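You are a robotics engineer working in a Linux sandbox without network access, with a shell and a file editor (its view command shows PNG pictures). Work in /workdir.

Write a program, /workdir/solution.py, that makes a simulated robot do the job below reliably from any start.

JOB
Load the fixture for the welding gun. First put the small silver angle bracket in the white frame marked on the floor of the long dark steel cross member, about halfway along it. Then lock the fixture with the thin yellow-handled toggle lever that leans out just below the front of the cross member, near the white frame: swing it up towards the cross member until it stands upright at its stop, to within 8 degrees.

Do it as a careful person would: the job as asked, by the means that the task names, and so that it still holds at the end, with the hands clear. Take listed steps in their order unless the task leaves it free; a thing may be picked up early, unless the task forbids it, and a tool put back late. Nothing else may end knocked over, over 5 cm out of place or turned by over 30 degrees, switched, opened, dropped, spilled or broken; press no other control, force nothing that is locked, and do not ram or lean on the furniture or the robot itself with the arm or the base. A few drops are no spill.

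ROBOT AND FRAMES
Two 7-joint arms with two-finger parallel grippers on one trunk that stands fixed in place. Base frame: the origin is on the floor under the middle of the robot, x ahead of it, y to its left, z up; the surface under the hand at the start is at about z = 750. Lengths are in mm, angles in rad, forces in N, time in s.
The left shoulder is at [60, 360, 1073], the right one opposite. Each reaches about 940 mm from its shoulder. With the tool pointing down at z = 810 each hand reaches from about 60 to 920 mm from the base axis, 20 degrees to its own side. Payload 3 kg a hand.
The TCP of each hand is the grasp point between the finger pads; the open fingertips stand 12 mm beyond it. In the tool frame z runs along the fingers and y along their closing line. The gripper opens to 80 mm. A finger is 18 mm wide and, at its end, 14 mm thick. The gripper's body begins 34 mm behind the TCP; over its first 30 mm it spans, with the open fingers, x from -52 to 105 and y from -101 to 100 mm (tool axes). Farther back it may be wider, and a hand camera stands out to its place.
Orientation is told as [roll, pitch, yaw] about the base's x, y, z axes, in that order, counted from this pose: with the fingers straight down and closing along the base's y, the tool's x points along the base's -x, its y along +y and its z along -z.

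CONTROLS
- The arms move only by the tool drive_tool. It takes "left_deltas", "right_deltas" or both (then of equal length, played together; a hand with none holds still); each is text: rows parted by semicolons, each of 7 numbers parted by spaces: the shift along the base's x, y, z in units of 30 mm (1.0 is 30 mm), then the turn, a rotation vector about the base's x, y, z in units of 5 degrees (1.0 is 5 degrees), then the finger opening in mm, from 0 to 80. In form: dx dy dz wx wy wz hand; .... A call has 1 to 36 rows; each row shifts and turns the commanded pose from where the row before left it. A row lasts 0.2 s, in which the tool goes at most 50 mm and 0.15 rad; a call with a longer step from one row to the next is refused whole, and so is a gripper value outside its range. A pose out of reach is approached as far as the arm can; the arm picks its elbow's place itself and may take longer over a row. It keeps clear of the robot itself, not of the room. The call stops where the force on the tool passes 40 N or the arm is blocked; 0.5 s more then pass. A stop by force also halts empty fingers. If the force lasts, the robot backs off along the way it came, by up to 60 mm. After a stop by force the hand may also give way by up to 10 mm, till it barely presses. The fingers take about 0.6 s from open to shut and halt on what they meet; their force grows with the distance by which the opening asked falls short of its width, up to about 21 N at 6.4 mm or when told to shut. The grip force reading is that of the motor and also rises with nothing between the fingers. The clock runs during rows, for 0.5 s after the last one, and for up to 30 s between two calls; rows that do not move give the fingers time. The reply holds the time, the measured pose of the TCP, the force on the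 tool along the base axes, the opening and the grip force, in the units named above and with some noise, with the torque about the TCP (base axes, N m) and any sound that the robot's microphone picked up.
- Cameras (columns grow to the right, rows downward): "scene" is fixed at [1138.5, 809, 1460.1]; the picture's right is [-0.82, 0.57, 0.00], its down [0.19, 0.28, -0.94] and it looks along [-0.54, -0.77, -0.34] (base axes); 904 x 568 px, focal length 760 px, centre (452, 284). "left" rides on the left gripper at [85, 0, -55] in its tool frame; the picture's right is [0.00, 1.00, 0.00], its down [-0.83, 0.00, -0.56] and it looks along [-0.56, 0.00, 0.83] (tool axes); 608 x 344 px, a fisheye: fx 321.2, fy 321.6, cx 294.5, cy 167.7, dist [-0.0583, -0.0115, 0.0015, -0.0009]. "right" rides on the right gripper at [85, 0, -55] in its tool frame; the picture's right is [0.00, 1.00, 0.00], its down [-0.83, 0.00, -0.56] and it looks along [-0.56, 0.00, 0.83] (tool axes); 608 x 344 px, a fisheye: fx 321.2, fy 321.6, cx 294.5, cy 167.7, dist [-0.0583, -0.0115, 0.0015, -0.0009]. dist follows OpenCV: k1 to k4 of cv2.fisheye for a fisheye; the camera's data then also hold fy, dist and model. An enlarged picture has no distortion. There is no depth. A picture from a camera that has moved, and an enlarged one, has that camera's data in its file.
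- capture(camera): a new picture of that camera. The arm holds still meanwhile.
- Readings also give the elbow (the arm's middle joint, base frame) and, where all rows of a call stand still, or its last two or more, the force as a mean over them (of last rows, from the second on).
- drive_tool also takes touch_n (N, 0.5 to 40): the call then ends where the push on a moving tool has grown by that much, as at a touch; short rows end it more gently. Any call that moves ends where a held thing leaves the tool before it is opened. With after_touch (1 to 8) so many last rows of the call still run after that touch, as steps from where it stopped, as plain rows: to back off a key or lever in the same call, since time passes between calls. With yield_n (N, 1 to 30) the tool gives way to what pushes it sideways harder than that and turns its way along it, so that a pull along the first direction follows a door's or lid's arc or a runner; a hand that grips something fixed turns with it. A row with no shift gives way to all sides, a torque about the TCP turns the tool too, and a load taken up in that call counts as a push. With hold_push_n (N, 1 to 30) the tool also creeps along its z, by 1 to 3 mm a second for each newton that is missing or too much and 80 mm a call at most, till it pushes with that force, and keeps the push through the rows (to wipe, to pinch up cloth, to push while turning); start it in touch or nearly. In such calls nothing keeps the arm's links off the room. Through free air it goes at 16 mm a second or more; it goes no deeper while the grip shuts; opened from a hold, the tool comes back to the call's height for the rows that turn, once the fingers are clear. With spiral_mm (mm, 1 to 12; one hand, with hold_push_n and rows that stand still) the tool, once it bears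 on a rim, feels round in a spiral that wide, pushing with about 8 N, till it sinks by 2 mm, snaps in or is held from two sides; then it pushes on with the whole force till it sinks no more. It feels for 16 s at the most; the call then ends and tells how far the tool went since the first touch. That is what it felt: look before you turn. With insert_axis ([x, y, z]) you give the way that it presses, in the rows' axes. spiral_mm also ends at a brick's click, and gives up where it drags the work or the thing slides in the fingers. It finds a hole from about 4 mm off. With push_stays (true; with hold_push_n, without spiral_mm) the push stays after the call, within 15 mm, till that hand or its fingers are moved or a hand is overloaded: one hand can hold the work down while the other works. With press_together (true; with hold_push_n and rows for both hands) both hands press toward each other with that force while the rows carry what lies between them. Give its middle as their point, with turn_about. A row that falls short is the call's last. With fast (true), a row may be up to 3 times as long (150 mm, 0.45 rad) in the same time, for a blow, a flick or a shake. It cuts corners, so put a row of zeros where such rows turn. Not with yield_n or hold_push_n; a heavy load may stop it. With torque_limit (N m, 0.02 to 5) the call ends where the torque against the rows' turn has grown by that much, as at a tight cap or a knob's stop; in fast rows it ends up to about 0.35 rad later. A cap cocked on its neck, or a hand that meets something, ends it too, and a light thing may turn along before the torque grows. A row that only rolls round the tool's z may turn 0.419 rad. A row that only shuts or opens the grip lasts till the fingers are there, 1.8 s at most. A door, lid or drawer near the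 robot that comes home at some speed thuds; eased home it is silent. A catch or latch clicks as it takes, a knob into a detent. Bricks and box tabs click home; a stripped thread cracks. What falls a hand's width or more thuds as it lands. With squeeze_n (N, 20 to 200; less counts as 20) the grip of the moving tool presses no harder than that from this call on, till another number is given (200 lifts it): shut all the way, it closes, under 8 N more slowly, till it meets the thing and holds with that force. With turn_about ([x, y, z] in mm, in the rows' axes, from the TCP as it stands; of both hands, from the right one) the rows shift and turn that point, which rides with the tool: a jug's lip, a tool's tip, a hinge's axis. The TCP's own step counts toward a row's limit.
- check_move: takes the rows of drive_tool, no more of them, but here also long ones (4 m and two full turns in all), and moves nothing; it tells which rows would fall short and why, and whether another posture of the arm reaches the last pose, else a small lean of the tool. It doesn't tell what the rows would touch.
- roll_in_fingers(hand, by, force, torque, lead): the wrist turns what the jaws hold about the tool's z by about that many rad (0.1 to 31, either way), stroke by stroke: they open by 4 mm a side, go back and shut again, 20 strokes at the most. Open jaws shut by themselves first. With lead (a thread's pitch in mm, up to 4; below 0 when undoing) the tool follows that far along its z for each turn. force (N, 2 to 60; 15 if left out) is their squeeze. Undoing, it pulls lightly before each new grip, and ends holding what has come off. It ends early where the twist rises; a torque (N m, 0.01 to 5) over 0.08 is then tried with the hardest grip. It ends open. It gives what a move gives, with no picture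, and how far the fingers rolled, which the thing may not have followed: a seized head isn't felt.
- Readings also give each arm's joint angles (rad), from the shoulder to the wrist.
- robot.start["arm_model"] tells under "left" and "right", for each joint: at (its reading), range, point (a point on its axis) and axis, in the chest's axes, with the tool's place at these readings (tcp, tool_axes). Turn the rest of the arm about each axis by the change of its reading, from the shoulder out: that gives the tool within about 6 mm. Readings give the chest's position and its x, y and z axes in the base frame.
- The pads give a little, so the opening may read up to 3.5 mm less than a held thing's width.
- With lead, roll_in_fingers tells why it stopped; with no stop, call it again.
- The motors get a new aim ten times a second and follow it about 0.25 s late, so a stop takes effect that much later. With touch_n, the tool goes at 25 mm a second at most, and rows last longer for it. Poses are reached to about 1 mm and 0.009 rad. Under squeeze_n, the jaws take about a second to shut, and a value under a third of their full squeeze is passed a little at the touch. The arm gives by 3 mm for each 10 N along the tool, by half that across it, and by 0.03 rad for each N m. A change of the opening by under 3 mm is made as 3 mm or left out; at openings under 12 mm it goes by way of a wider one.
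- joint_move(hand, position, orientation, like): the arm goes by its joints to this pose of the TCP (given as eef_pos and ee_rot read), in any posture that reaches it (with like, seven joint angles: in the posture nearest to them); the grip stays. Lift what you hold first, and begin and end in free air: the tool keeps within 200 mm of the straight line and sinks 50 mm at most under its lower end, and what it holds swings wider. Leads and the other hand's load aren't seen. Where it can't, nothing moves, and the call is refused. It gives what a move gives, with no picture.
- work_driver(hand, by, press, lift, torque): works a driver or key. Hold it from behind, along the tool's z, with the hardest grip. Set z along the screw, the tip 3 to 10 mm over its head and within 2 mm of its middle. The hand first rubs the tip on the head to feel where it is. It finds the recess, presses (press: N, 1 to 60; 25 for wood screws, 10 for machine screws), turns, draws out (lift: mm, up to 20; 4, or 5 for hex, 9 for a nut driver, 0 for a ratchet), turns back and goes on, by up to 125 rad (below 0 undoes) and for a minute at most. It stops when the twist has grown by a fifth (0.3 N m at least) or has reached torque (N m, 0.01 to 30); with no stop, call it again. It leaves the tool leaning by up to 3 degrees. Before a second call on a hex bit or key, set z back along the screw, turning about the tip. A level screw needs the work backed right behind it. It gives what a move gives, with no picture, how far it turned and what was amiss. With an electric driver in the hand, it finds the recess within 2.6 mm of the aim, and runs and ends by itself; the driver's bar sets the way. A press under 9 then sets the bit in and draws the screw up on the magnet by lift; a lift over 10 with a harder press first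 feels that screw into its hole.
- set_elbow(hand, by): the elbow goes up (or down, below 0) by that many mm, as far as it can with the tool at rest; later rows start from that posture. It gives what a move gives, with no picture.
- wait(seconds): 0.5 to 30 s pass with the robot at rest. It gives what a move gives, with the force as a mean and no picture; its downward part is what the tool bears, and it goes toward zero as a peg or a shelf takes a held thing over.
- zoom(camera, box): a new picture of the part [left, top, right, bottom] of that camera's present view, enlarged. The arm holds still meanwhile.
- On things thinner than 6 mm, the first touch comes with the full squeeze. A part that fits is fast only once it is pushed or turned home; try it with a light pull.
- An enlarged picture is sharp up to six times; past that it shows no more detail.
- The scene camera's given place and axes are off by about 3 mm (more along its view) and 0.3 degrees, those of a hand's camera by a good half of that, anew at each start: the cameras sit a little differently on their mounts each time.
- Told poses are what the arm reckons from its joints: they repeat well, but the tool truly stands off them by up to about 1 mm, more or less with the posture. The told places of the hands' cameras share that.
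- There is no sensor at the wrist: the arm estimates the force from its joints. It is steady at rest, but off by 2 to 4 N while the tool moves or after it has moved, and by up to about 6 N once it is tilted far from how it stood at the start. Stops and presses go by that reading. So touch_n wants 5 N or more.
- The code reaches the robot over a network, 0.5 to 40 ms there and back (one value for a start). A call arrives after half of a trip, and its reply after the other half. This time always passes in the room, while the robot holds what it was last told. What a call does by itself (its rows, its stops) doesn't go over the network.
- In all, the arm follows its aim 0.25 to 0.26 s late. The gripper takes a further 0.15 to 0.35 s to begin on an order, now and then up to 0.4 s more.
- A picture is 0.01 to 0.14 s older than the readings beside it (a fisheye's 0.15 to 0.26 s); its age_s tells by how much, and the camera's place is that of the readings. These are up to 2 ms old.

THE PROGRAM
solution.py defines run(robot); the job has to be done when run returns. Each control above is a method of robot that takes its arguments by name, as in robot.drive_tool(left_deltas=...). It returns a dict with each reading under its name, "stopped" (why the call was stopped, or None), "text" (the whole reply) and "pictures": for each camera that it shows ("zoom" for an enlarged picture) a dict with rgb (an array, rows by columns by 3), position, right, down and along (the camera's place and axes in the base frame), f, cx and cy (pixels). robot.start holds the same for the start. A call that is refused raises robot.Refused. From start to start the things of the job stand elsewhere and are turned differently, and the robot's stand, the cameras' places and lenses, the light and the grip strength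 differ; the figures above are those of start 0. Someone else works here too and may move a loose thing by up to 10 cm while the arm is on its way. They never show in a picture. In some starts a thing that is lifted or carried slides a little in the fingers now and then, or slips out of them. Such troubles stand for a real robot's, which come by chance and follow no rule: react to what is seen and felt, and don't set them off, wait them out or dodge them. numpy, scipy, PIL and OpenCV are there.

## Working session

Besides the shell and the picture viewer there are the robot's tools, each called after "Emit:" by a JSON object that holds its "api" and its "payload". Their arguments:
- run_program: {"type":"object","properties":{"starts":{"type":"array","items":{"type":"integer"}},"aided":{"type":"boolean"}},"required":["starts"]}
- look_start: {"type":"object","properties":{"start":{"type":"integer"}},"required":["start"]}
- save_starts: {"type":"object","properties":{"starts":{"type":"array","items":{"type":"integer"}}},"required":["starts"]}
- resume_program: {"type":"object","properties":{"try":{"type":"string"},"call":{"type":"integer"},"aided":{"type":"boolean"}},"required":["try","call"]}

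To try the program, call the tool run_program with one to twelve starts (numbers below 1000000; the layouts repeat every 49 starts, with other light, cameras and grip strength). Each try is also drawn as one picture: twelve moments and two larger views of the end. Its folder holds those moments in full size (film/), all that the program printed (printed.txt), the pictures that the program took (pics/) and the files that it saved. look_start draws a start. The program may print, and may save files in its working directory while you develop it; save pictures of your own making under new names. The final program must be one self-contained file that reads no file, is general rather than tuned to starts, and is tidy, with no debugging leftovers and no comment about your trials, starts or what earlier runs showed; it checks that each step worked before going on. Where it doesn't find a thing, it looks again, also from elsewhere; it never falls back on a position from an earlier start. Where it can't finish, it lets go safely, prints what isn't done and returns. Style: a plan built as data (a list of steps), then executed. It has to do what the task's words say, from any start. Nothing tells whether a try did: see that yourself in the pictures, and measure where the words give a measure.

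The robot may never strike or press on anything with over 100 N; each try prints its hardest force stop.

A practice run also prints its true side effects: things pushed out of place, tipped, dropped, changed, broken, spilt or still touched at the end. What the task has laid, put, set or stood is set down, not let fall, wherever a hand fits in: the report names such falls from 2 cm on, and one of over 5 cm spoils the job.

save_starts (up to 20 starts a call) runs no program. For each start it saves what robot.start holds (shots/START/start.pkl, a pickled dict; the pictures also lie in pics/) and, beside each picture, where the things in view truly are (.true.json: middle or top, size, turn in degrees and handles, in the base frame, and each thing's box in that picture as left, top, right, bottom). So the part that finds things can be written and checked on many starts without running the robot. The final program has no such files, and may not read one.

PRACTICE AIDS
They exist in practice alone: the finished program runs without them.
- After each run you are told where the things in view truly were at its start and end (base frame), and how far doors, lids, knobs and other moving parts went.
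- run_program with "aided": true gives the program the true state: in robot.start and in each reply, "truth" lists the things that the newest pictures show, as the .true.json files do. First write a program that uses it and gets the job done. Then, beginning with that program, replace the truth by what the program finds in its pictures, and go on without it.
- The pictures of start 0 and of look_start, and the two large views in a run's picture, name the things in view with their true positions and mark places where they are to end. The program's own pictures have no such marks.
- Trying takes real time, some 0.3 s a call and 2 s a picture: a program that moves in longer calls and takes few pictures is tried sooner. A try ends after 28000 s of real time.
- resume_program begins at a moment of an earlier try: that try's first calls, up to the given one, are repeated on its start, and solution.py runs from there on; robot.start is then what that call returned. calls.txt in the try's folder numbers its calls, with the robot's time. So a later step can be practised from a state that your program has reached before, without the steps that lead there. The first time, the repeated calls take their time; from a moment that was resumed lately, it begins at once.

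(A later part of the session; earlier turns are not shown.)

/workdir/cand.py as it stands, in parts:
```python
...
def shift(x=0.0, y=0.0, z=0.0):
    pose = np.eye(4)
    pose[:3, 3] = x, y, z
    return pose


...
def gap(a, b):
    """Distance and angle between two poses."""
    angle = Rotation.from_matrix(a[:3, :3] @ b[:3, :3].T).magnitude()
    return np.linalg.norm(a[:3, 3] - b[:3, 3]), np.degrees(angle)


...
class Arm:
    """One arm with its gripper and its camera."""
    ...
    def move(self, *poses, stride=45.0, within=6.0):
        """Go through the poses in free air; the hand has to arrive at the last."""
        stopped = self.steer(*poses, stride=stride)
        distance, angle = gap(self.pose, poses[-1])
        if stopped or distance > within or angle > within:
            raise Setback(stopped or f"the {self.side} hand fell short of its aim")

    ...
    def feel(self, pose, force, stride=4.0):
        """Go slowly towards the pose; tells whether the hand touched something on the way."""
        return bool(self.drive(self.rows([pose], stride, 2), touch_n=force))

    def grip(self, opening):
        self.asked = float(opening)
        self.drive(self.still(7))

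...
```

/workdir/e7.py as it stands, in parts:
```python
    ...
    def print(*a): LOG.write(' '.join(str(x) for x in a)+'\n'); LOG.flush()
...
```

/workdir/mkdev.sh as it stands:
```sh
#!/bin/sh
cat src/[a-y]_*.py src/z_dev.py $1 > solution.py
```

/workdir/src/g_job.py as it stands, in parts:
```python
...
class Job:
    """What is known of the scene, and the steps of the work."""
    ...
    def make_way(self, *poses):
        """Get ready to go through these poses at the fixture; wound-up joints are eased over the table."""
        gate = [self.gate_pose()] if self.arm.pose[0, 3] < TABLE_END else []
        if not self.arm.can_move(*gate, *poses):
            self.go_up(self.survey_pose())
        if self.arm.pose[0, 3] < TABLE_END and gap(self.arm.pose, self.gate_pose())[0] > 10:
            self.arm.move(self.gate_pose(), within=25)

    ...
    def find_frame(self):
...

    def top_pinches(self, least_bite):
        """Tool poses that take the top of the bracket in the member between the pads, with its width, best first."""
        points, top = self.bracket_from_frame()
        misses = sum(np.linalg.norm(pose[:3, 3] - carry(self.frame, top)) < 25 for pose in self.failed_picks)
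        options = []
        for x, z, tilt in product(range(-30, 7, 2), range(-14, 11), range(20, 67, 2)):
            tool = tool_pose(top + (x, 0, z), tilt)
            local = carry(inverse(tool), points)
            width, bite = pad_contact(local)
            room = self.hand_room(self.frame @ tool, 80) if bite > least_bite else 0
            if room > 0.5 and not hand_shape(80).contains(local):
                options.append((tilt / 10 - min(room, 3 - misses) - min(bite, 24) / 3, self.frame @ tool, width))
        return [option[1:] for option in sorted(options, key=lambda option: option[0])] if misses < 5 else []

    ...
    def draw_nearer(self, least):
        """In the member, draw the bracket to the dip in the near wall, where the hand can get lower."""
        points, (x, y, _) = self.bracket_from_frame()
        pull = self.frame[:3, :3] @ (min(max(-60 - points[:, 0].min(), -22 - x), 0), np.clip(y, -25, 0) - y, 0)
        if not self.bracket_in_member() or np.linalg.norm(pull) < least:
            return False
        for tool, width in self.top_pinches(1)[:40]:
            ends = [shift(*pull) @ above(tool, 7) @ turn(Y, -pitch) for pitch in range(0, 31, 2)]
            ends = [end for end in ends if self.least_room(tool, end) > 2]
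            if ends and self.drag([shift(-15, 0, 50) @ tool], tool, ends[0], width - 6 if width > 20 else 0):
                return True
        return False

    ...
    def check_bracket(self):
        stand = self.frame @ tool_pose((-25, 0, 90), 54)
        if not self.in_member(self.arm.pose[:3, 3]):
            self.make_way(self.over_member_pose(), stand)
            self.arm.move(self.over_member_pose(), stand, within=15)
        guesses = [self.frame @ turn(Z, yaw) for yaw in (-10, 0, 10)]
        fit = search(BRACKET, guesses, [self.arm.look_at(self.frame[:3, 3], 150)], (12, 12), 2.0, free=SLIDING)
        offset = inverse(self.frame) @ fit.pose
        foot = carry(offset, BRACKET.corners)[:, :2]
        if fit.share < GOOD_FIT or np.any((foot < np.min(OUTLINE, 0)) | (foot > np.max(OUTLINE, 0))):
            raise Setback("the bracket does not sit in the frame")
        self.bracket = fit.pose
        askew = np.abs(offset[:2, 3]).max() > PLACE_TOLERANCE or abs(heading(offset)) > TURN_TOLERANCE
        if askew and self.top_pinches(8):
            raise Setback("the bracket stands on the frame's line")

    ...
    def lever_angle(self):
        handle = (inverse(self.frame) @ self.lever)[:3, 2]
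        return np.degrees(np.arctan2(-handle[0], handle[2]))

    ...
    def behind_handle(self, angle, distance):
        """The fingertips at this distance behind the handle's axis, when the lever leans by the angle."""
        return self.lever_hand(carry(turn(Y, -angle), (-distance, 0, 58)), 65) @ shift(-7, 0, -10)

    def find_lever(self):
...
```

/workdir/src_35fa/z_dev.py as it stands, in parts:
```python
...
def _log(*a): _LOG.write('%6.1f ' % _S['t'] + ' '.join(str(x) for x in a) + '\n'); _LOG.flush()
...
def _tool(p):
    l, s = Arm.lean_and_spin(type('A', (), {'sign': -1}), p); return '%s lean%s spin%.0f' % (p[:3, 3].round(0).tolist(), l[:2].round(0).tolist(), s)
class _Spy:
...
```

```bash
cd /workdir; for d in runs/053_*; do echo == $d; grep -E '##|dragged|found|stop|let go' $d/log.txt | cut -c1-190 | head -40; done
```

```text
== runs/053_start0
  31.4 found [322.0, -87.5, 775.9] t0.9 y-90.2 | true [320.0, -85.0, 775.0] t0 y-90.0
 102.3 found [964.8, 217.6, 1064.7] t1.3 y-90.2 | true [964.0, 219.0, 1065.0] t0 y-90.0
 138.0    dragged [980.0, 218.0, 1086.0] lean[-0.0, -54.0] spin180 -> [948.0, 218.0, 1093.0] lean[-0.0, -38.0] spin180 now [933.0, 217.0, 1143.0] lean[-0.0, -38.0] spin180
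 143.6 found [919.2, 216.6, 1065.3] t1.3 y-90.7 | true [918.0, 218.0, 1065.0] t0 y-91.0
 191.0 let go [980.0, 220.0, 1090.0] lean[1.0, -54.0] spin181 aim [980.6, 219.0, 1092.9]
 193.0 ## 0 u 1.23 [964.0, 219.0, 1065.0] t0 y-90.0 ok 115s ['et does not sit in the frame'] [971.0, 220.0, 1065.0] t0 y-90.0
 198.3 found [972.2, 218.7, 1064.1] t1.0 y-89.9 | true [971.0, 220.0, 1065.0] t0 y-90.0
 233.4    dragged [986.0, 219.0, 1088.0] lean[-0.0, -58.0] spin180 -> [946.0, 218.0, 1095.0] lean[-0.0, -44.0] spin180 now [932.0, 218.0, 1144.0] lean[0.0, -44.0] spin180
 238.8 found [921.6, 217.3, 1065.0] t1.2 y-89.8 | true [921.0, 219.0, 1065.0] t0 y-90.0
 270.3 ## take out True []
 308.8 found [964.0, 217.0, 1065.7] t1.7 y-91.1 | true [964.0, 219.0, 1065.0] t0 y-91.0
 339.5    dragged [979.0, 217.0, 1087.0] lean[-0.0, -54.0] spin180 -> [948.0, 217.0, 1094.0] lean[-0.0, -42.0] spin180 now [933.0, 217.0, 1143.0] lean[-0.0, -42.0] spin180
 344.8 found [923.1, 215.2, 1064.8] t1.1 y-91.7 | true [922.0, 217.0, 1065.0] t0 y-92.0
 388.3 let go [980.0, 219.0, 1088.0] lean[0.0, -54.0] spin180 aim [980.2, 219.3, 1090.7]
 390.3 ## 1 u 1.12 [964.0, 219.0, 1065.0] t0 y-91.0 ok 105s ['et does not sit in the frame'] [971.0, 220.0, 1065.0] t0 y-90.0
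== runs/053_start1967
  30.7 found [253.1, 298.0, 775.9] t0.5 y-89.9 | true [251.0, 300.0, 775.0] t0 y-90.0
  82.2 let go [368.0, 64.0, 793.0] lean[0.0, 5.0] spin180 aim [367.3, 64.0, 794.5]
  98.1 found [353.4, 62.1, 774.0] t0.9 y-89.2 | true [352.0, 64.0, 772.0] t0 y-89.0
 118.8   stop: stopped in row 5 (left hand): the held thing left the tool; the commanded pose is now the 
 140.7 found [381.4, 59.4, 773.4] t0.9 y-74.1 | true [380.0, 61.0, 772.0] t0 y-74.0
 160.8   stop: stopped in row 4 (left hand): the held thing left the tool; the commanded pose is now the 
 182.1 found [389.8, 61.0, 774.5] t0.5 y-69.1 | true [387.0, 63.0, 772.0] t0 y-69.0
 203.8   stop: stopped in row 6 (left hand): the held thing left the tool; the commanded pose is now the 
 224.9 found [432.6, 48.7, 773.9] t0.9 y-71.8 | true [431.0, 51.0, 772.0] t0 y-72.0
 296.8 found [964.2, 419.7, 1065.8] t1.4 y-90.1 | true [964.0, 420.0, 1065.0] t0 y-90.0
 324.4   stop: stopped in row 5 (left hand): the held thing left the tool; the commanded pose is now the 
 346.5 found [969.7, 418.2, 1064.6] t0.8 y-83.5 | true [969.0, 418.0, 1065.0] t0 y-84.0
 381.8    dragged [987.0, 420.0, 1079.0] lean[0.0, -52.0] spin180 -> [952.0, 419.0, 1086.0] lean[0.0, -38.0] spin180 now [936.0, 420.0, 1137.0] lean[0.0, -38.0] spin180
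 387.4 found [926.2, 416.9, 1064.6] t0.7 y-83.1 | true [926.0, 418.0, 1065.0] t0 y-83.0
 431.4 let go [982.0, 420.0, 1092.0] lean[0.0, -49.0] spin180 aim [981.5, 419.9, 1095.1]
 433.3 ## 0 u 1.13 [964.0, 420.0, 1065.0] t0 y-90.0 ok 162s ['et does not sit in the frame', 'slip'] [971.0, 420.0, 1065.0] t0 y-90.0
 438.7 found [972.2, 420.0, 1065.2] t1.0 y-90.3 | true [971.0, 420.0, 1065.0] t0 y-90.0
 474.6    dragged [986.0, 420.0, 1079.0] lean[0.0, -50.0] spin180 -> [946.0, 419.0, 1086.0] lean[0.0, -34.0] spin180 now [930.0, 418.0, 1135.0] lean[-0.0, -34.0] spin180
 480.2 found [921.0, 418.4, 1064.8] t0.8 y-90.5 | true [920.0, 419.0, 1065.0] t0 y-91.0
 511.0 ## take out True []
 552.0 found [962.1, 418.8, 1064.3] t0.9 y-90.1 | true [961.0, 419.0, 1065.0] t0 y-90.0
 592.5 let go [987.0, 420.0, 1084.0] lean[1.0, -51.0] spin181 aim [986.9, 419.6, 1086.0]
 594.4 ## 1 u 0.98 [961.0, 419.0, 1065.0] t0 y-90.0 ok 68s ['et does not sit in the frame'] [971.0, 420.0, 1065.0] t0 y-90.0
== runs/053_start23
  31.5 found [314.7, -54.1, 771.5] t0.3 y-89.8 | true [320.0, -53.0, 775.0] t0 y-90.0
 101.2 found [960.2, 169.3, 1060.4] t0.6 y-89.7 | true [961.0, 170.0, 1065.0] t0 y-90.0
 128.1   stop: stopped in row 14 (left hand): the force on the tool changed by as much as was asked; the 
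 137.0    dragged [974.0, 169.0, 1086.0] lean[0.0, -56.0] spin180 -> [944.0, 169.0, 1093.0] lean[0.0, -44.0] spin180 now [929.0, 169.0, 1146.0] lean[0.0, -44.0] spin180
 142.5 found [963.9, 167.9, 1060.4] t0.5 y-88.8 | true [965.0, 169.0, 1065.0] t0 y-89.0
 183.6 found [963.7, 167.8, 1060.3] t0.2 y-88.6 | true [965.0, 169.0, 1065.0] t0 y-89.0
 221.3 found [963.9, 167.9, 1060.0] t0.1 y-88.8 | true [965.0, 169.0, 1065.0] t0 y-89.0
 250.2 ## 0 u 1.13 [961.0, 170.0, 1065.0] t0 y-90.0 FAILED 172s ['et does not sit in the frame', 'nd cannot get at the bracket', 'nd cannot get at the bracket', 'nd cannot get at the bracket
== runs/053_start25
  46.9 found [271.0, -297.9, 773.9] t0.0 y-89.9 | true [274.0, -300.0, 775.0] t0 y-90.0
  82.4   stop: stopped in row 10 (right hand): the force on the tool changed by as much as was asked; the
  84.6 let go [504.0, -140.0, 785.0] lean[0.0, 10.0] spin180 aim [503.0, -140.0, 784.5]
 100.3 found [484.0, -137.7, 769.9] t0.4 y-89.6 | true [486.0, -140.0, 772.0] t0 y-90.0
 167.9 found [962.4, -177.9, 1061.9] t0.5 y-87.4 | true [963.0, -180.0, 1065.0] t0 y-88.0
 207.6 found [961.7, -177.8, 1063.7] t1.3 y-87.5 | true [963.0, -180.0, 1065.0] t0 y-88.0
 239.7    dragged [977.0, -177.0, 1092.0] lean[0.0, -58.0] spin180 -> [946.0, -178.0, 1099.0] lean[0.0, -50.0] spin180 now [932.0, -177.0, 1148.0] lean[-0.0, -50.0] spin180
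 244.9 found [970.0, -188.8, 1063.5] t0.9 y-67.6 | true [971.0, -191.0, 1065.0] t0 y-68.0
 273.4   stop: stopped in row 5 (right hand): the force on the tool changed by as much as was asked; the 
 277.6    dragged [978.0, -181.0, 1087.0] lean[0.0, -58.0] spin180 -> [943.0, -181.0, 1094.0] lean[0.0, -42.0] spin180 now [952.0, -180.0, 1139.0] lean[0.0, -51.0] spin180
 282.9 found [983.5, -212.2, 1062.7] t0.4 y-38.2 | true [984.0, -214.0, 1065.0] t0 y-38.0
 314.4    dragged [974.0, -197.0, 1086.0] lean[0.0, -52.0] spin180 -> [928.0, -197.0, 1093.0] lean[0.0, -40.0] spin180 now [914.0, -196.0, 1143.0] lean[-0.0, -40.0] spin180
 556.9 == fetch_bracket the bracket was not found  last fit [470.1, 420.4, 777.8] t166.3 y-1.2 0.41 | true [952.0, -217.0, 1065.0] t0 y-1.0 [0.9, 0.9, 0.4, 0.9, -0.8, 1.3, -1.8] (536s real)
 839.2 == fetch_bracket the bracket was not found  last fit [473.0, 418.8, 783.2] t79.6 y-112.9 0.42 | true [952.0, -217.0, 1065.0] t0 y-1.0 [0.9, 0.9, 0.4, 0.9, -0.8, 1.3, -1.8] (408s real)
 872.9 ## 0 u 1.02 [963.0, -180.0, 1065.0] t0 y-88.0 FAILED 728s ['et does not sit in the frame', 'nd cannot get at the bracket', 'the bracket was not found', 'the bracket was not found'] [9
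```

```bash
cd /workdir && python - <<'EOF'
p='src/g_job.py'; s=open(p).read()
s=s.replace("    def top_pinches(self, least_bite):","    def top_pinches(self):")
s=s.replace("if bite > least_bite else 0","if bite > 4 else 0")
s=s.replace("in self.top_pinches(1)[:40]:","in self.top_pinches()[:40]:")
s=s.replace("if askew and self.top_pinches(8):","if askew and self.top_pinches():")
s=s.replace('''        """In the member, draw the bracket to the dip in the near wall, where the hand can get lower."""''','''        """In the member, draw the bracket to the dip in the near wall, where the hand can get lower.

        The fingers close only a little past its width, or they would squeeze it out by its bevelled corners.
        """''')
open(p,'w').write(s)
EOF
cat src/[a-y]_*.py > solution.py; python -m pyflakes solution.py 2>&1 | head; awk 'length>120' solution.py; sed -n '/def bracket_from_frame/,/def pick(self/p' solution.py; md5sum solution.py; python - <<'EOF'
print([(n, n % 49) for n in range(4000, 4000+12*53, 53)])
EOF
```

```text
python3.13: No module named pyflakes
    def bracket_from_frame(self):
        """The bracket's edge points and the middle of its top, in the frame's own axes."""
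        points = carry(inverse(self.frame) @ self.bracket, BRACKET.points)
        return points, points[points[:, 2] > points[:, 2].max() - 12].mean(0)

    def top_pinches(self):
        """Tool poses that take the top of the bracket in the member between the pads, with its width, best first."""
        points, top = self.bracket_from_frame()
        misses = sum(np.linalg.norm(pose[:3, 3] - carry(self.frame, top)) < 25 for pose in self.failed_picks)
        options = []
        for x, z, tilt in product(range(-30, 7, 2), range(-14, 11), range(20, 67, 2)):
            tool = tool_pose(top + (x, 0, z), tilt)
            local = carry(inverse(tool), points)
            width, bite = pad_contact(local)
            room = self.hand_room(self.frame @ tool, 80) if bite > 4 else 0
            if room > 0.5 and not hand_shape(80).contains(local):
                options.append((tilt / 10 - min(room, 3 - misses) - min(bite, 24) / 3, self.frame @ tool, width))
        return [option[1:] for option in sorted(options, key=lambda option: option[0])] if misses < 5 else []

    def least_room(self, start, end):
        return min(self.hand_room(self.arm.between(start, end, share), 80) for share in np.linspace(0.2, 1, 5))

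    def draw_nearer(self, least):
        """In the member, draw the bracket to the dip in the near wall, where the hand can get lower.

        The fingers close only a little past its width, or they would squeeze it out by its bevelled corners.
        """
        points, (x, y, _) = self.bracket_from_frame()
        pull = self.frame[:3, :3] @ (min(max(-60 - points[:, 0].min(), -22 - x), 0), np.clip(y, -25, 0) - y, 0)
        if not self.bracket_in_member() or np.linalg.norm(pull) < least:
            return False
        for tool, width in self.top_pinches()[:40]:
            ends = [shift(*pull) @ above(tool, 7) @ turn(Y, -pitch) for pitch in range(0, 31, 2)]
            ends = [end for end in ends if self.least_room(tool, end) > 2]
            if ends and self.drag([shift(-15, 0, 50) @ tool], tool, ends[0], width - 6 if width > 20 else 0):
                return True
        return False

    def drag(self, way_in, tool, end, opening=0):
        """Close the fingers at the tool pose, slide what they hold to the end pose and let go, if there is a way."""
        arm = self.arm
        if not self.passable(80, *way_in, tool, end):
            return False
        self.failed_picks.append(tool)
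        arm.grip(80)
        arm.move(*way_in)
        arm.feel(tool, 9)
        arm.grip(opening)
        arm.feel(end @ inverse(tool) @ arm.pose, 15)
        arm.grip(80)
        arm.move(way_in[-1] @ inverse(tool) @ arm.pose, stride=15)
        return True

    def pick(self, grip, way_in):
2a85e4256c5c7485427249a310b149e1  solution.py
[(4000, 31), (4053, 35), (4106, 39), (4159, 43), (4212, 47), (4265, 2), (4318, 6), (4371, 10), (4424, 14), (4477, 18), (4530, 22), (4583, 26)]
```

```bash
cd /workdir && python - <<'EOF'
import ast, re, collections
src=open('solution.py').read(); t=ast.parse(src)
names=set()
for n in ast.walk(t):
    if isinstance(n,(ast.FunctionDef,ast.ClassDef)): names.add(n.name)
    if isinstance(n,ast.Name) and isinstance(n.ctx,ast.Store): names.add(n.id)
    if isinstance(n,ast.alias): names.add(n.asname or n.name)
    if isinstance(n,ast.Attribute) and isinstance(n.ctx,ast.Store): names.add(n.attr)
print([n for n in names if len(re.findall(r'\b'+n+r'\b',src))<2])
compile(src,'s','exec')
EOF
wc -l solution.py
```

```text
['run']
1227 solution.py
```

Emit:
{"api": "run_program", "payload": {"starts": [4000,4053,4106,4159,4212,4265,4318,4371,4424,4477,4530,4583]}}

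```text
start 4000: the program ran to its end; ended at 108 s after 67 calls; force stops 0; side effects: none; picture: runs/054_start4000/film.png
truly, at the start (base frame, mm): reinforcing bracket middle [353.0, 100.0, 775.0], turned -90.0 degrees; white frame in the cross member top [970.0, 220.0, 1043.0], turned -90.0 degrees; yellow toggle lever middle [779.0, 116.0, 992.0], turned to 60.0 degrees (shut 0.0, open 60.0)
truly, at the end (base frame, mm): reinforcing bracket middle [970.0, 219.0, 1065.0], turned -90.0 degrees; white frame in the cross member top [970.0, 220.0, 1043.0], turned -90.0 degrees; yellow toggle lever middle [826.0, 116.0, 993.0], turned to -0.1 degrees (shut 0.0, open 60.0); steel cross member middle [970.0, 200.0, 1070.0], turned -90.0 degrees; worn electrode cap middle [530.0, 65.0, 761.0], turned -90.0 degrees; worn electrode cap middle [550.0, 20.0, 761.0], turned -90.0 degrees
truly, parts that move: yellow toggle lever turns from 0 (shut) to 60 (open) degrees: 60 at the start, -0.1 to 60 on the way, -0.1 at the end; green weld button slides from 0 (shut) to 4 (open) mm: -0 at the start, -0 to -0 on the way, -0 at the end; inner left clamp arm turns from -3 (shut) to 100 (open) degrees: -0.4 at the start, -0.4 to -0.4 on the way, -0.4 at the end; upper electrode arm turns from -11 (shut) to 4 (open) degrees: 0 at the start, 0 to 0 on the way, 0 at the end; inner right clamp arm turns from -3 (shut) to 100 (open) degrees: -0.4 at the start, -0.4 to -0.4 on the way, -0.4 at the end; outer left clamp arm turns from -3 (shut) to 100 (open) degrees: -0.4 at the start, -0.4 to -0.4 on the way, -0.4 at the end
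The bracket is in the white frame and the lever is locked.

start 4053: the program ran to its end; ended at 155 s after 95 calls; force stops 0; side effects: none; picture: runs/054_start4053/film.png
truly, at the start (base frame, mm): reinforcing bracket middle [320.0, 196.0, 775.0], turned -90.0 degrees; white frame in the cross member top [970.0, 220.0, 1043.0], turned -90.0 degrees; yellow toggle lever middle [779.0, 116.0, 992.0], turned to 60.0 degrees (shut 0.0, open 60.0)
truly, at the end (base frame, mm): reinforcing bracket middle [971.0, 220.0, 1065.0], turned -90.0 degrees; white frame in the cross member top [970.0, 220.0, 1043.0], turned -90.0 degrees; yellow toggle lever middle [826.0, 116.0, 993.0], turned to -0.1 degrees (shut 0.0, open 60.0); steel cross member middle [970.0, 200.0, 1070.0], turned -90.0 degrees; worn electrode cap middle [530.0, 65.0, 761.0], turned -90.0 degrees; worn electrode cap middle [550.0, 20.0, 761.0], turned -90.0 degrees
truly, parts that move: yellow toggle lever turns from 0 (shut) to 60 (open) degrees: 60 at the start, -0.1 to 60 on the way, -0.1 at the end; green weld button slides from 0 (shut) to 4 (open) mm: -0 at the start, -0 to -0 on the way, -0 at the end; white jaw button slides from 0 (shut) to 4 (open) mm: -0 at the start, -0 to -0 on the way, -0 at the end; inner left clamp arm turns from -3 (shut) to 100 (open) degrees: -0.4 at the start, -0.4 to -0.4 on the way, -0.4 at the end; upper electrode arm turns from -11 (shut) to 4 (open) degrees: 0 at the start, 0 to 0 on the way, 0 at the end; inner right clamp arm turns from -3 (shut) to 100 (open) degrees: -0.4 at the start, -0.4 to -0.4 on the way, -0.4 at the end; outer left clamp arm turns from -3 (shut) to 100 (open) degrees: -0.4 at the start, -0.4 to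 -0.4 on the way, -0.4 at the end
Could not pick up the bracket: the bracket slipped in or out of the fingers
The bracket is in the white frame and the lever is locked.

start 4106: the program ran to its end; ended at 109 s after 67 calls; force stops 0; side effects: none; picture: runs/054_start4106/film.png
truly, at the start (base frame, mm): reinforcing bracket middle [320.0, -69.0, 775.0], turned -90.0 degrees; white frame in the cross member top [970.0, 220.0, 1043.0], turned -90.0 degrees; yellow toggle lever middle [779.0, 116.0, 992.0], turned to 60.0 degrees (shut 0.0, open 60.0)
truly, at the end (base frame, mm): reinforcing bracket middle [970.0, 221.0, 1065.0], turned -90.0 degrees; white frame in the cross member top [970.0, 220.0, 1043.0], turned -90.0 degrees; yellow toggle lever middle [826.0, 116.0, 993.0], turned to -0.1 degrees (shut 0.0, open 60.0); steel cross member middle [970.0, 200.0, 1070.0], turned -90.0 degrees; worn electrode cap middle [530.0, 65.0, 761.0], turned -90.0 degrees; worn electrode cap middle [550.0, 20.0, 761.0], turned -90.0 degrees
truly, parts that move: yellow toggle lever turns from 0 (shut) to 60 (open) degrees: 60 at the start, -0.1 to 60 on the way, -0.1 at the end; green weld button slides from 0 (shut) to 4 (open) mm: -0 at the start, -0 to -0 on the way, -0 at the end; inner left clamp arm turns from -3 (shut) to 100 (open) degrees: -0.4 at the start, -0.4 to -0.4 on the way, -0.4 at the end; clamp switch turns from 0 (shut) to 60 (open) degrees: 0 at the start, 0 to 0 on the way, 0 at the end; blue reset button slides from 0 (shut) to 4 (open) mm: -0 at the start, -0 to -0 on the way, -0 at the end; weld switch turns from 0 (shut) to 60 (open) degrees: 0 at the start, 0 to 0 on the way, 0 at the end; zero count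 button slides from 0 (shut) to 4 (open) mm: -0 at the start, -0 to -0 on the way, -0 at the end; upper electrode arm turns from -11 (shut) to 4 (open) degrees: 0 at the start, 0 to 0 on the way, 0 at the end
The bracket is in the white frame and the lever is locked.

start 4159: the program ran to its end; ended at 415 s after 261 calls; force stops 0; side effects: none; picture: runs/054_start4159/film.png
truly, at the start (base frame, mm): reinforcing bracket middle [320.0, -103.0, 775.0], turned -90.0 degrees; white frame in the cross member top [970.0, 170.0, 1043.0], turned -90.0 degrees; yellow toggle lever middle [779.0, 66.0, 992.0], turned to 60.0 degrees (shut 0.0, open 60.0)
truly, at the end (base frame, mm): reinforcing bracket middle [971.0, 171.0, 1065.0], turned -91.0 degrees; white frame in the cross member top [970.0, 170.0, 1043.0], turned -90.0 degrees; yellow toggle lever middle [826.0, 66.0, 993.0], turned to -0.1 degrees (shut 0.0, open 60.0); steel cross member middle [970.0, 150.0, 1070.0], turned -90.0 degrees; worn electrode cap middle [530.0, 15.0, 761.0], turned -90.0 degrees
truly, parts that move: yellow toggle lever turns from 0 (shut) to 60 (open) degrees: 60 at the start, -0.1 to 60 on the way, -0.1 at the end; green weld button slides from 0 (shut) to 4 (open) mm: -0 at the start, -0 to -0 on the way, -0 at the end; white jaw button slides from 0 (shut) to 4 (open) mm: -0 at the start, -0 to -0 on the way, -0 at the end; inner left clamp arm turns from -3 (shut) to 100 (open) degrees: -0.4 at the start, -0.4 to -0.4 on the way, -0.4 at the end; clamp switch turns from 0 (shut) to 60 (open) degrees: 0 at the start, 0 to 0 on the way, 0 at the end; blue reset button slides from 0 (shut) to 4 (open) mm: -0 at the start, -0 to -0 on the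 way, -0 at the end; weld switch turns from 0 (shut) to 60 (open) degrees: 0 at the start, 0 to 0 on the way, 0 at the end; zero count button slides from 0 (shut) to 4 (open) mm: -0 at the start, -0 to -0 on the way, -0 at the end
Could not pick up the bracket: the bracket slipped in or out of the fingers
Could not pick up the bracket: the bracket slipped in or out of the fingers
Could not pick up the bracket: the bracket slipped in or out of the fingers
Could not pick up the bracket: the bracket slipped in or out of the fingers
Could not pick up the bracket: the bracket slipped in or out of the fingers
Could not pick up the bracket: the bracket slipped in or out of the fingers
The bracket is in the white frame and the lever is locked.

start 4212: the program ran to its end; ended at 112 s after 68 calls; force stops 0; side effects: none; picture: runs/054_start4212/film.png
truly, at the start (base frame, mm): reinforcing bracket middle [320.0, 160.0, 775.0], turned -90.0 degrees; white frame in the cross member top [970.0, 220.0, 1043.0], turned -90.0 degrees; yellow toggle lever middle [779.0, 116.0, 992.0], turned to 60.0 degrees (shut 0.0, open 60.0)
truly, at the end (base frame, mm): reinforcing bracket middle [971.0, 220.0, 1065.0], turned -90.0 degrees; white frame in the cross member top [970.0, 220.0, 1043.0], turned -90.0 degrees; yellow toggle lever middle [826.0, 116.0, 993.0], turned to -0.1 degrees (shut 0.0, open 60.0); steel cross member middle [970.0, 200.0, 1070.0], turned -90.0 degrees; worn electrode cap middle [530.0, 65.0, 761.0], turned -90.0 degrees; worn electrode cap middle [550.0, 20.0, 761.0], turned -90.0 degrees
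truly, parts that move: yellow toggle lever turns from 0 (shut) to 60 (open) degrees: 60 at the start, -0.1 to 60 on the way, -0.1 at the end; green weld button slides from 0 (shut) to 4 (open) mm: -0 at the start, -0 to -0 on the way, -0 at the end; inner left clamp arm turns from -3 (shut) to 100 (open) degrees: -0.4 at the start, -0.4 to -0.4 on the way, -0.4 at the end; upper electrode arm turns from -11 (shut) to 4 (open) degrees: 0 at the start, 0 to 0 on the way, 0 at the end; inner right clamp arm turns from -3 (shut) to 100 (open) degrees: -0.4 at the start, -0.4 to -0.4 on the way, -0.4 at the end; outer left clamp arm turns from -3 (shut) to 100 (open) degrees: -0.4 at the start, -0.4 to -0.4 on the way, -0.4 at the end
The bracket is in the white frame and the lever is locked.

start 4265: the program ran to its end; ended at 126 s after 67 calls; force stops 1, the hardest at 40 N; side effects: none; picture: runs/054_start4265/film.png
truly, at the start (base frame, mm): reinforcing bracket middle [320.0, -26.0, 775.0], turned -90.0 degrees; white frame in the cross member top [970.0, 220.0, 1043.0], turned -90.0 degrees; yellow toggle lever middle [779.0, 116.0, 992.0], turned to 60.0 degrees (shut 0.0, open 60.0)
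truly, at the end (base frame, mm): reinforcing bracket middle [971.0, 219.0, 1065.0], turned -90.0 degrees; white frame in the cross member top [970.0, 220.0, 1043.0], turned -90.0 degrees; yellow toggle lever middle [826.0, 116.0, 993.0], turned to -0.1 degrees (shut 0.0, open 60.0); steel cross member middle [970.0, 200.0, 1070.0], turned -90.0 degrees; worn electrode cap middle [530.0, 65.0, 761.0], turned -90.0 degrees; worn electrode cap middle [550.0, 20.0, 761.0], turned -90.0 degrees
truly, parts that move: yellow toggle lever turns from 0 (shut) to 60 (open) degrees: 60 at the start, -0.1 to 60 on the way, -0.1 at the end; inner left clamp arm turns from -3 (shut) to 100 (open) degrees: -0.4 at the start, -0.4 to -0.4 on the way, -0.4 at the end; clamp switch turns from 0 (shut) to 60 (open) degrees: 0 at the start, 0 to 0 on the way, 0 at the end; blue reset button slides from 0 (shut) to 4 (open) mm: -0 at the start, -0 to -0 on the way, -0 at the end; weld switch turns from 0 (shut) to 60 (open) degrees: 0 at the start, 0 to 0 on the way, 0 at the end; upper electrode arm turns from -11 (shut) to 4 (open) degrees: 0 at the start, 0 to 0 on the way, 0 at the end; inner right clamp arm turns from -3 (shut) to 100 (open) degrees: -0.4 at the start, -0.4 to -0.4 on the way, -0.4 at the end; outer left clamp arm turns from -3 (shut) to 100 (open) degrees: -0.4 at the start, -0.4 to -0.4 on the way, -0.4 at the end
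The bracket is in the white frame and the lever is locked.

start 4318: the program ran to its end; ended at 354 s after 205 calls; force stops 0; side effects: none; picture: runs/054_start4318/film.png
truly, at the start (base frame, mm): reinforcing bracket middle [320.0, -78.0, 775.0], turned -90.0 degrees; white frame in the cross member top [970.0, 220.0, 1043.0], turned -90.0 degrees; yellow toggle lever middle [779.0, 116.0, 992.0], turned to 60.0 degrees (shut 0.0, open 60.0)
truly, at the end (base frame, mm): reinforcing bracket middle [968.0, 219.0, 1065.0], turned -90.0 degrees; white frame in the cross member top [970.0, 220.0, 1043.0], turned -90.0 degrees; yellow toggle lever middle [826.0, 116.0, 993.0], turned to -0.1 degrees (shut 0.0, open 60.0); steel cross member middle [970.0, 200.0, 1070.0], turned -90.0 degrees; worn electrode cap middle [530.0, 65.0, 761.0], turned -90.0 degrees; worn electrode cap middle [550.0, 20.0, 761.0], turned -90.0 degrees
truly, parts that move: yellow toggle lever turns from 0 (shut) to 60 (open) degrees: 60 at the start, -0.1 to 60 on the way, -0.1 at the end; green weld button slides from 0 (shut) to 4 (open) mm: -0 at the start, -0 to -0 on the way, -0 at the end; white jaw button slides from 0 (shut) to 4 (open) mm: -0 at the start, -0 to -0 on the way, -0 at the end; inner left clamp arm turns from -3 (shut) to 100 (open) degrees: -0.4 at the start, -0.4 to -0.4 on the way, -0.4 at the end; clamp switch turns from 0 (shut) to 60 (open) degrees: 0 at the start, 0 to 0 on the way, 0 at the end; blue reset button slides from 0 (shut) to 4 (open) mm: -0 at the start, -0 to -0 on the way, -0 at the end; weld switch turns from 0 (shut) to 60 (open) degrees: 0 at the start, 0 to 0 on the way, 0 at the end; zero count button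 slides from 0 (shut) to 4 (open) mm: -0 at the start, -0 to -0 on the way, -0 at the end
Could not pick up the bracket: the bracket slipped in or out of the fingers
Could not pick up the bracket: the bracket is not where it was
Could not pick up the bracket: the bracket slipped in or out of the fingers
Could not pick up the bracket: the bracket slipped in or out of the fingers
Could not pick up the bracket: the bracket slipped in or out of the fingers
The bracket is in the white frame and the lever is locked.

start 4371: the program ran to its end; ended at 109 s after 68 calls; force stops 0; side effects: none; picture: runs/054_start4371/film.png
truly, at the start (base frame, mm): reinforcing bracket middle [320.0, 193.0, 775.0], turned -90.0 degrees; white frame in the cross member top [970.0, 220.0, 1043.0], turned -90.0 degrees; yellow toggle lever middle [779.0, 116.0, 992.0], turned to 60.0 degrees (shut 0.0, open 60.0)
truly, at the end (base frame, mm): reinforcing bracket middle [971.0, 219.0, 1065.0], turned -90.0 degrees; white frame in the cross member top [970.0, 220.0, 1043.0], turned -90.0 degrees; yellow toggle lever middle [826.0, 116.0, 993.0], turned to -0.1 degrees (shut 0.0, open 60.0); steel cross member middle [970.0, 200.0, 1070.0], turned -90.0 degrees; worn electrode cap middle [530.0, 65.0, 761.0], turned -90.0 degrees; worn electrode cap middle [550.0, 20.0, 761.0], turned -90.0 degrees
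truly, parts that move: yellow toggle lever turns from 0 (shut) to 60 (open) degrees: 60 at the start, -0.1 to 60 on the way, -0.1 at the end; green weld button slides from 0 (shut) to 4 (open) mm: -0 at the start, -0 to -0 on the way, -0 at the end; white jaw button slides from 0 (shut) to 4 (open) mm: -0 at the start, -0 to -0 on the way, -0 at the end; inner left clamp arm turns from -3 (shut) to 100 (open) degrees: -0.4 at the start, -0.4 to -0.4 on the way, -0.4 at the end; upper electrode arm turns from -11 (shut) to 4 (open) degrees: 0 at the start, 0 to 0 on the way, 0 at the end; inner right clamp arm turns from -3 (shut) to 100 (open) degrees: -0.4 at the start, -0.4 to -0.4 on the way, -0.4 at the end; outer left clamp arm turns from -3 (shut) to 100 (open) degrees: -0.4 at the start, -0.4 to -0.4 on the way, -0.4 at the end
The bracket is in the white frame and the lever is locked.

start 4424: the program ran to its end; ended at 282 s after 156 calls; force stops 0; side effects: none; picture: runs/054_start4424/film.png
truly, at the start (base frame, mm): reinforcing bracket middle [320.0, -86.0, 775.0], turned -90.0 degrees; white frame in the cross member top [970.0, 220.0, 1043.0], turned -90.0 degrees; yellow toggle lever middle [779.0, 116.0, 992.0], turned to 60.0 degrees (shut 0.0, open 60.0)
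truly, at the end (base frame, mm): reinforcing bracket middle [968.0, 220.0, 1065.0], turned -90.0 degrees; white frame in the cross member top [970.0, 220.0, 1043.0], turned -90.0 degrees; yellow toggle lever middle [826.0, 116.0, 993.0], turned to -0.1 degrees (shut 0.0, open 60.0); steel cross member middle [970.0, 200.0, 1070.0], turned -90.0 degrees; worn electrode cap middle [530.0, 65.0, 761.0], turned -90.0 degrees; worn electrode cap middle [550.0, 20.0, 761.0], turned -90.0 degrees
truly, parts that move: yellow toggle lever turns from 0 (shut) to 60 (open) degrees: 60 at the start, -0.1 to 60 on the way, -0.1 at the end; green weld button slides from 0 (shut) to 4 (open) mm: -0 at the start, -0 to -0 on the way, -0 at the end; white jaw button slides from 0 (shut) to 4 (open) mm: -0 at the start, -0 to -0 on the way, -0 at the end; inner left clamp arm turns from -3 (shut) to 100 (open) degrees: -0.4 at the start, -0.4 to -0.4 on the way, -0.4 at the end; clamp switch turns from 0 (shut) to 60 (open) degrees: 0 at the start, 0 to 0 on the way, 0 at the end; blue reset button slides from 0 (shut) to 4 (open) mm: -0 at the start, -0 to -0 on the way, -0 at the end; weld switch turns from 0 (shut) to 60 (open) degrees: 0 at the start, 0 to 0 on the way, 0 at the end; zero count button slides from 0 (shut) to 4 (open) mm: -0 at the start, -0 to -0 on the way, -0 at the end
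Could not pick up the bracket: the bracket slipped in or out of the fingers
Could not pick up the bracket: the bracket slipped in or out of the fingers
Could not pick up the bracket: the bracket slipped in or out of the fingers
The bracket is in the white frame and the lever is locked.

start 4477: the program ran to its end; ended at 107 s after 67 calls; force stops 0; side effects: none; picture: runs/054_start4477/film.png
truly, at the start (base frame, mm): reinforcing bracket middle [354.0, 100.0, 775.0], turned -90.0 degrees; white frame in the cross member top [970.0, 220.0, 1043.0], turned -90.0 degrees; yellow toggle lever middle [779.0, 116.0, 992.0], turned to 60.0 degrees (shut 0.0, open 60.0)
truly, at the end (base frame, mm): reinforcing bracket middle [970.0, 221.0, 1065.0], turned -90.0 degrees; white frame in the cross member top [970.0, 220.0, 1043.0], turned -90.0 degrees; yellow toggle lever middle [826.0, 116.0, 993.0], turned to -0.1 degrees (shut 0.0, open 60.0); steel cross member middle [970.0, 200.0, 1070.0], turned -90.0 degrees; worn electrode cap middle [530.0, 65.0, 761.0], turned -90.0 degrees; worn electrode cap middle [550.0, 20.0, 761.0], turned -90.0 degrees
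truly, parts that move: yellow toggle lever turns from 0 (shut) to 60 (open) degrees: 60 at the start, -0.1 to 60 on the way, -0.1 at the end; green weld button slides from 0 (shut) to 4 (open) mm: -0 at the start, -0 to -0 on the way, -0 at the end; white jaw button slides from 0 (shut) to 4 (open) mm: -0 at the start, -0 to -0 on the way, -0 at the end; inner left clamp arm turns from -3 (shut) to 100 (open) degrees: -0.4 at the start, -0.4 to -0.4 on the way, -0.4 at the end; upper electrode arm turns from -11 (shut) to 4 (open) degrees: 0 at the start, 0 to 0 on the way, 0 at the end; inner right clamp arm turns from -3 (shut) to 100 (open) degrees: -0.4 at the start, -0.4 to -0.4 on the way, -0.4 at the end; outer left clamp arm turns from -3 (shut) to 100 (open) degrees: -0.4 at the start, -0.4 to -0.4 on the way, -0.4 at the end
The bracket is in the white frame and the lever is locked.

start 4530: the program ran to its end; ended at 164 s after 101 calls; force stops 1, the hardest at 40 N; side effects: none; picture: runs/054_start4530/film.png
truly, at the start (base frame, mm): reinforcing bracket middle [276.0, 150.0, 775.0], turned -90.0 degrees; white frame in the cross member top [970.0, 270.0, 1043.0], turned -90.0 degrees; yellow toggle lever middle [779.0, 166.0, 992.0], turned to 60.0 degrees (shut 0.0, open 60.0)
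truly, at the end (base frame, mm): reinforcing bracket middle [970.0, 269.0, 1065.0], turned -90.0 degrees; white frame in the cross member top [970.0, 270.0, 1043.0], turned -90.0 degrees; yellow toggle lever middle [826.0, 166.0, 993.0], turned to -0.1 degrees (shut 0.0, open 60.0); steel cross member middle [970.0, 250.0, 1070.0], turned -90.0 degrees; worn electrode cap middle [530.0, 115.0, 761.0], turned -90.0 degrees; worn electrode cap middle [550.0, 70.0, 761.0], turned -90.0 degrees
truly, parts that move: yellow toggle lever turns from 0 (shut) to 60 (open) degrees: 60 at the start, -0.1 to 60 on the way, -0.1 at the end; inner left clamp arm turns from -3 (shut) to 100 (open) degrees: -0.4 at the start, -0.4 to -0.4 on the way, -0.4 at the end; upper electrode arm turns from -11 (shut) to 4 (open) degrees: 0 at the start, 0 to 0 on the way, 0 at the end; inner right clamp arm turns from -3 (shut) to 100 (open) degrees: -0.4 at the start, -0.4 to -0.4 on the way, -0.4 at the end; outer left clamp arm turns from -3 (shut) to 100 (open) degrees: -0.4 at the start, -0.4 to -0.4 on the way, -0.4 at the end
The bracket is in the white frame and the lever is locked.

start 4583: the program ran to its end; ended at 114 s after 68 calls; force stops 0; side effects: none; picture: runs/054_start4583/film.png
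truly, at the start (base frame, mm): reinforcing bracket middle [320.0, 299.0, 775.0], turned -90.0 degrees; white frame in the cross member top [970.0, 320.0, 1043.0], turned -90.0 degrees; yellow toggle lever middle [779.0, 216.0, 992.0], turned to 60.0 degrees (shut 0.0, open 60.0)
truly, at the end (base frame, mm): reinforcing bracket middle [971.0, 320.0, 1065.0], turned -89.0 degrees; yellow toggle lever middle [826.0, 216.0, 993.0], turned to -0.1 degrees (shut 0.0, open 60.0); steel cross member middle [970.0, 300.0, 1070.0], turned -90.0 degrees; worn electrode cap middle [530.0, 165.0, 761.0], turned -90.0 degrees; worn electrode cap middle [550.0, 120.0, 761.0], turned -90.0 degrees
truly, parts that move: yellow toggle lever turns from 0 (shut) to 60 (open) degrees: 60 at the start, -0.1 to 60 on the way, -0.1 at the end; green weld button slides from 0 (shut) to 4 (open) mm: -0 at the start, -0 to -0 on the way, -0 at the end; inner left clamp arm turns from -3 (shut) to 100 (open) degrees: -0.4 at the start, -0.4 to -0.4 on the way, -0.4 at the end; upper electrode arm turns from -11 (shut) to 4 (open) degrees: 0 at the start, 0 to 0 on the way, 0 at the end; inner right clamp arm turns from -3 (shut) to 100 (open) degrees: -0.4 at the start, -0.4 to -0.4 on the way, -0.4 at the end; outer left clamp arm turns from -3 (shut) to 100 (open) degrees: -0.4 at the start, -0.4 to -0.4 on the way, -0.4 at the end
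The bracket is in the white frame and the lever is locked.
```

```bash
cd /workdir && cp solution.py final_2a85.py && rm -rf src_2a85 && cp -r src src_2a85 && sed -n 36,67p runs/054_start4265/calls.txt | tr '\n' ';'; echo; sed -n 36,67p runs/054_start4000/calls.txt | tr '\n' ';'
```

```text
36 79.8 s drive_tool;37 81.6 s drive_tool;38 81.6 s zoom;39 83.9 s drive_tool;40 83.9 s zoom;41 85.8 s drive_tool;42 87.2 s drive_tool;43 89.5 s drive_tool;44 91.4 s drive_tool;45 91.4 s zoom;46 91.8 s check_move;47 94.5 s drive_tool;48 94.5 s zoom;49 96.5 s drive_tool;50 96.5 s zoom;51 98.2 s check_move;52 101.2 s drive_tool;53 103.7 s drive_tool;54 105.8 s drive_tool;55 107.3 s drive_tool;56 108.8 s drive_tool;57 110.4 s drive_tool;58 112.0 s drive_tool;59 114.1 s drive_tool;60 117.0 s drive_tool;61 117.1 s check_move;62 118.8 s drive_tool;63 118.9 s zoom;64 120.8 s drive_tool;65 120.8 s zoom;66 123.8 s drive_tool;67 125.9 s drive_tool;
36 62.4 s drive_tool;37 64.2 s drive_tool;38 64.2 s zoom;39 66.4 s drive_tool;40 66.4 s zoom;41 68.5 s drive_tool;42 69.6 s drive_tool;43 71.9 s drive_tool;44 73.9 s drive_tool;45 73.9 s zoom;46 74.3 s check_move;47 76.9 s drive_tool;48 76.9 s zoom;49 78.9 s drive_tool;50 78.9 s zoom;51 80.8 s check_move;52 83.4 s drive_tool;53 85.9 s drive_tool;54 88.0 s drive_tool;55 89.6 s drive_tool;56 91.1 s drive_tool;57 92.6 s drive_tool;58 94.2 s drive_tool;59 96.3 s drive_tool;60 98.8 s drive_tool;61 98.8 s check_move;62 100.6 s drive_tool;63 100.6 s zoom;64 102.5 s drive_tool;65 102.6 s zoom;66 105.6 s drive_tool;67 107.7 s drive_tool;
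```

View /workdir/runs/054_start4159/film.png

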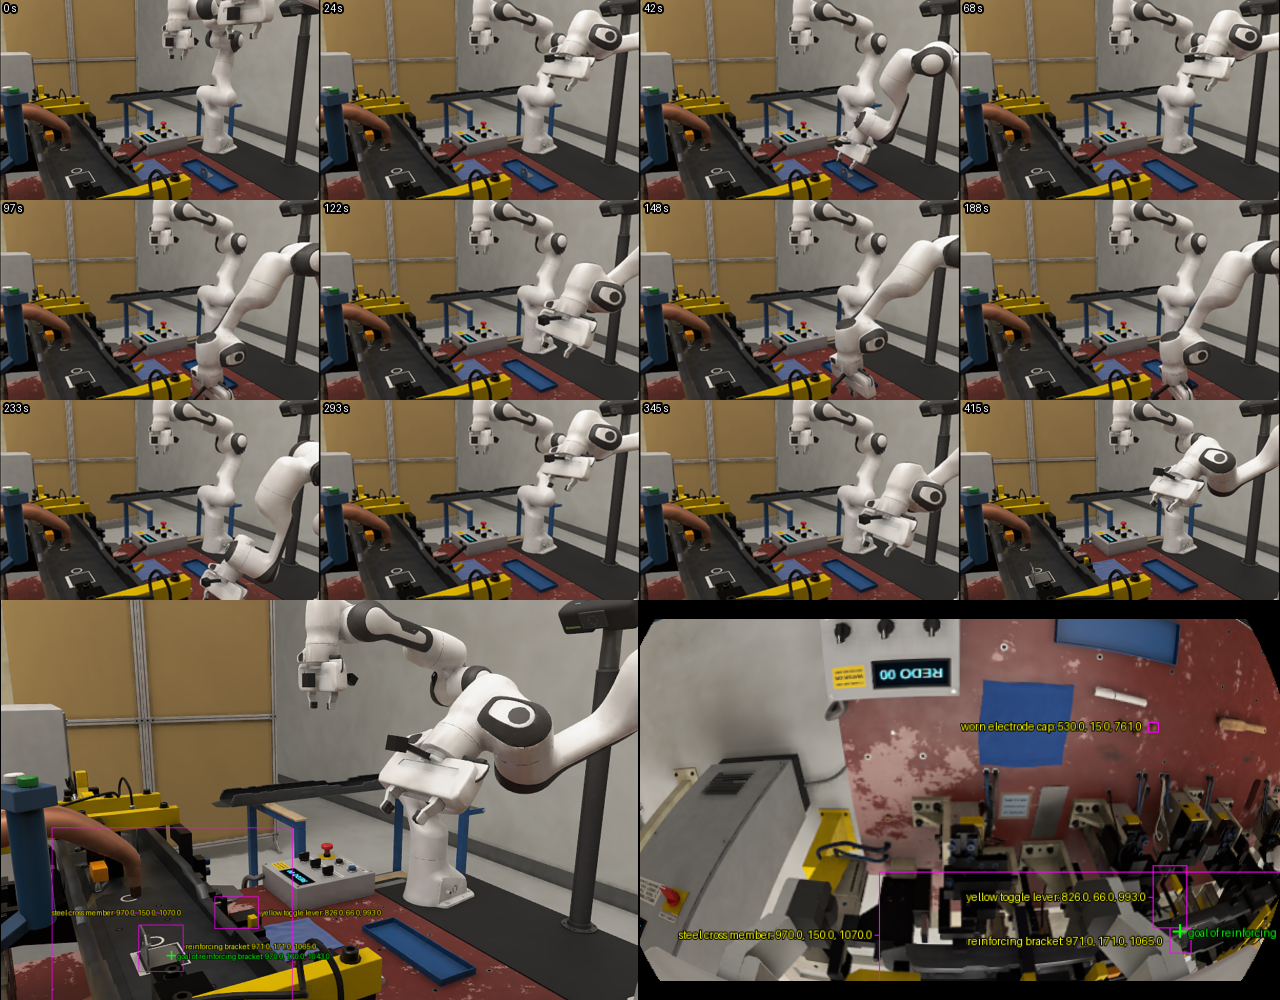

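```bash
cd /workdir && python - <<'EOF'
import json, glob
for n in (43, 0, 23):
    for f in sorted(glob.glob(f'shots/{n}/pics/*.true.json')):
        d = json.load(open(f)); d = d if isinstance(d, list) else d.get('things', d)
        print(n, f[-20:], [(t.get('centre')) for t in d if 'cap' in t['name']])
EOF
ls runs/054_start4159/pics | head -30; ls runs/054_start4159/film
cat > p12.py <<'EOF'

_feel0 = Arm.feel
def _feel(self, pose, force, stride=4.0):
    r = _feel0(self, pose, force, stride)
    _log('  feel', _tool(self.pose), 'short %.1f' % gap(self.pose, pose)[0], self.reading[self.side + '_ft_force'], r, self.reading['text'][-0:].count('click'))
    if _S.get('lever'):
        self.robot.capture(camera=self.side); _log('     lever', (lambda t: t and t['now'])(_S['truth'].get('yellow toggle lever')))
    return r
Arm.feel = _feel
def run(robot):
    robot = _Spy(robot); job = Job(robot); job.find_frame(); job.find_lever(); _S['lever'] = 1
    arm = job.arm
    start = job.behind_handle(job.lever_angle(), 14)
    way_in = [shift(-45, 0, 50) @ start, start @ shift(z=-30)]
    job.make_way(*way_in, start); arm.grip(0); arm.move(*way_in, stride=30); arm.feel(start, 10)
    for angle in (50, 33, 20, 14, 10, 8, 6, 4, 2, 0):
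        _log('angle', angle)
        if arm.feel(job.behind_handle(angle, 7), 15): break
EOF
./mkdev.sh p12.py
```

```text
43 s/000_left.true.json []
43 /000_right.true.json []
43 /000_scene.true.json []
0 s/000_left.true.json []
0 /000_right.true.json []
0 /000_scene.true.json []
23 s/000_left.true.json []
23 /000_right.true.json []
23 /000_scene.true.json []
000_left.json
000_left.png
000_right.json
000_right.png
000_scene.json
000_scene.png
006_zoom.json
006_zoom.png
007_zoom.json
007_zoom.png
017_left.json
017_left.png
018_zoom.json
018_zoom.png
022_zoom.json
022_zoom.png
028_zoom.json
028_zoom.png
033_zoom.json
033_zoom.png
054_left.json
054_left.png
055_zoom.json
055_zoom.png
058_zoom.json
058_zoom.png
064_zoom.json
064_zoom.png
069_zoom.json
069_zoom.png
00_0s.png
01_24s.png
02_42s.png
03_68s.png
04_97s.png
05_122s.png
06_148s.png
07_188s.png
08_233s.png
09_293s.png
10_345s.png
11_415s.png
```

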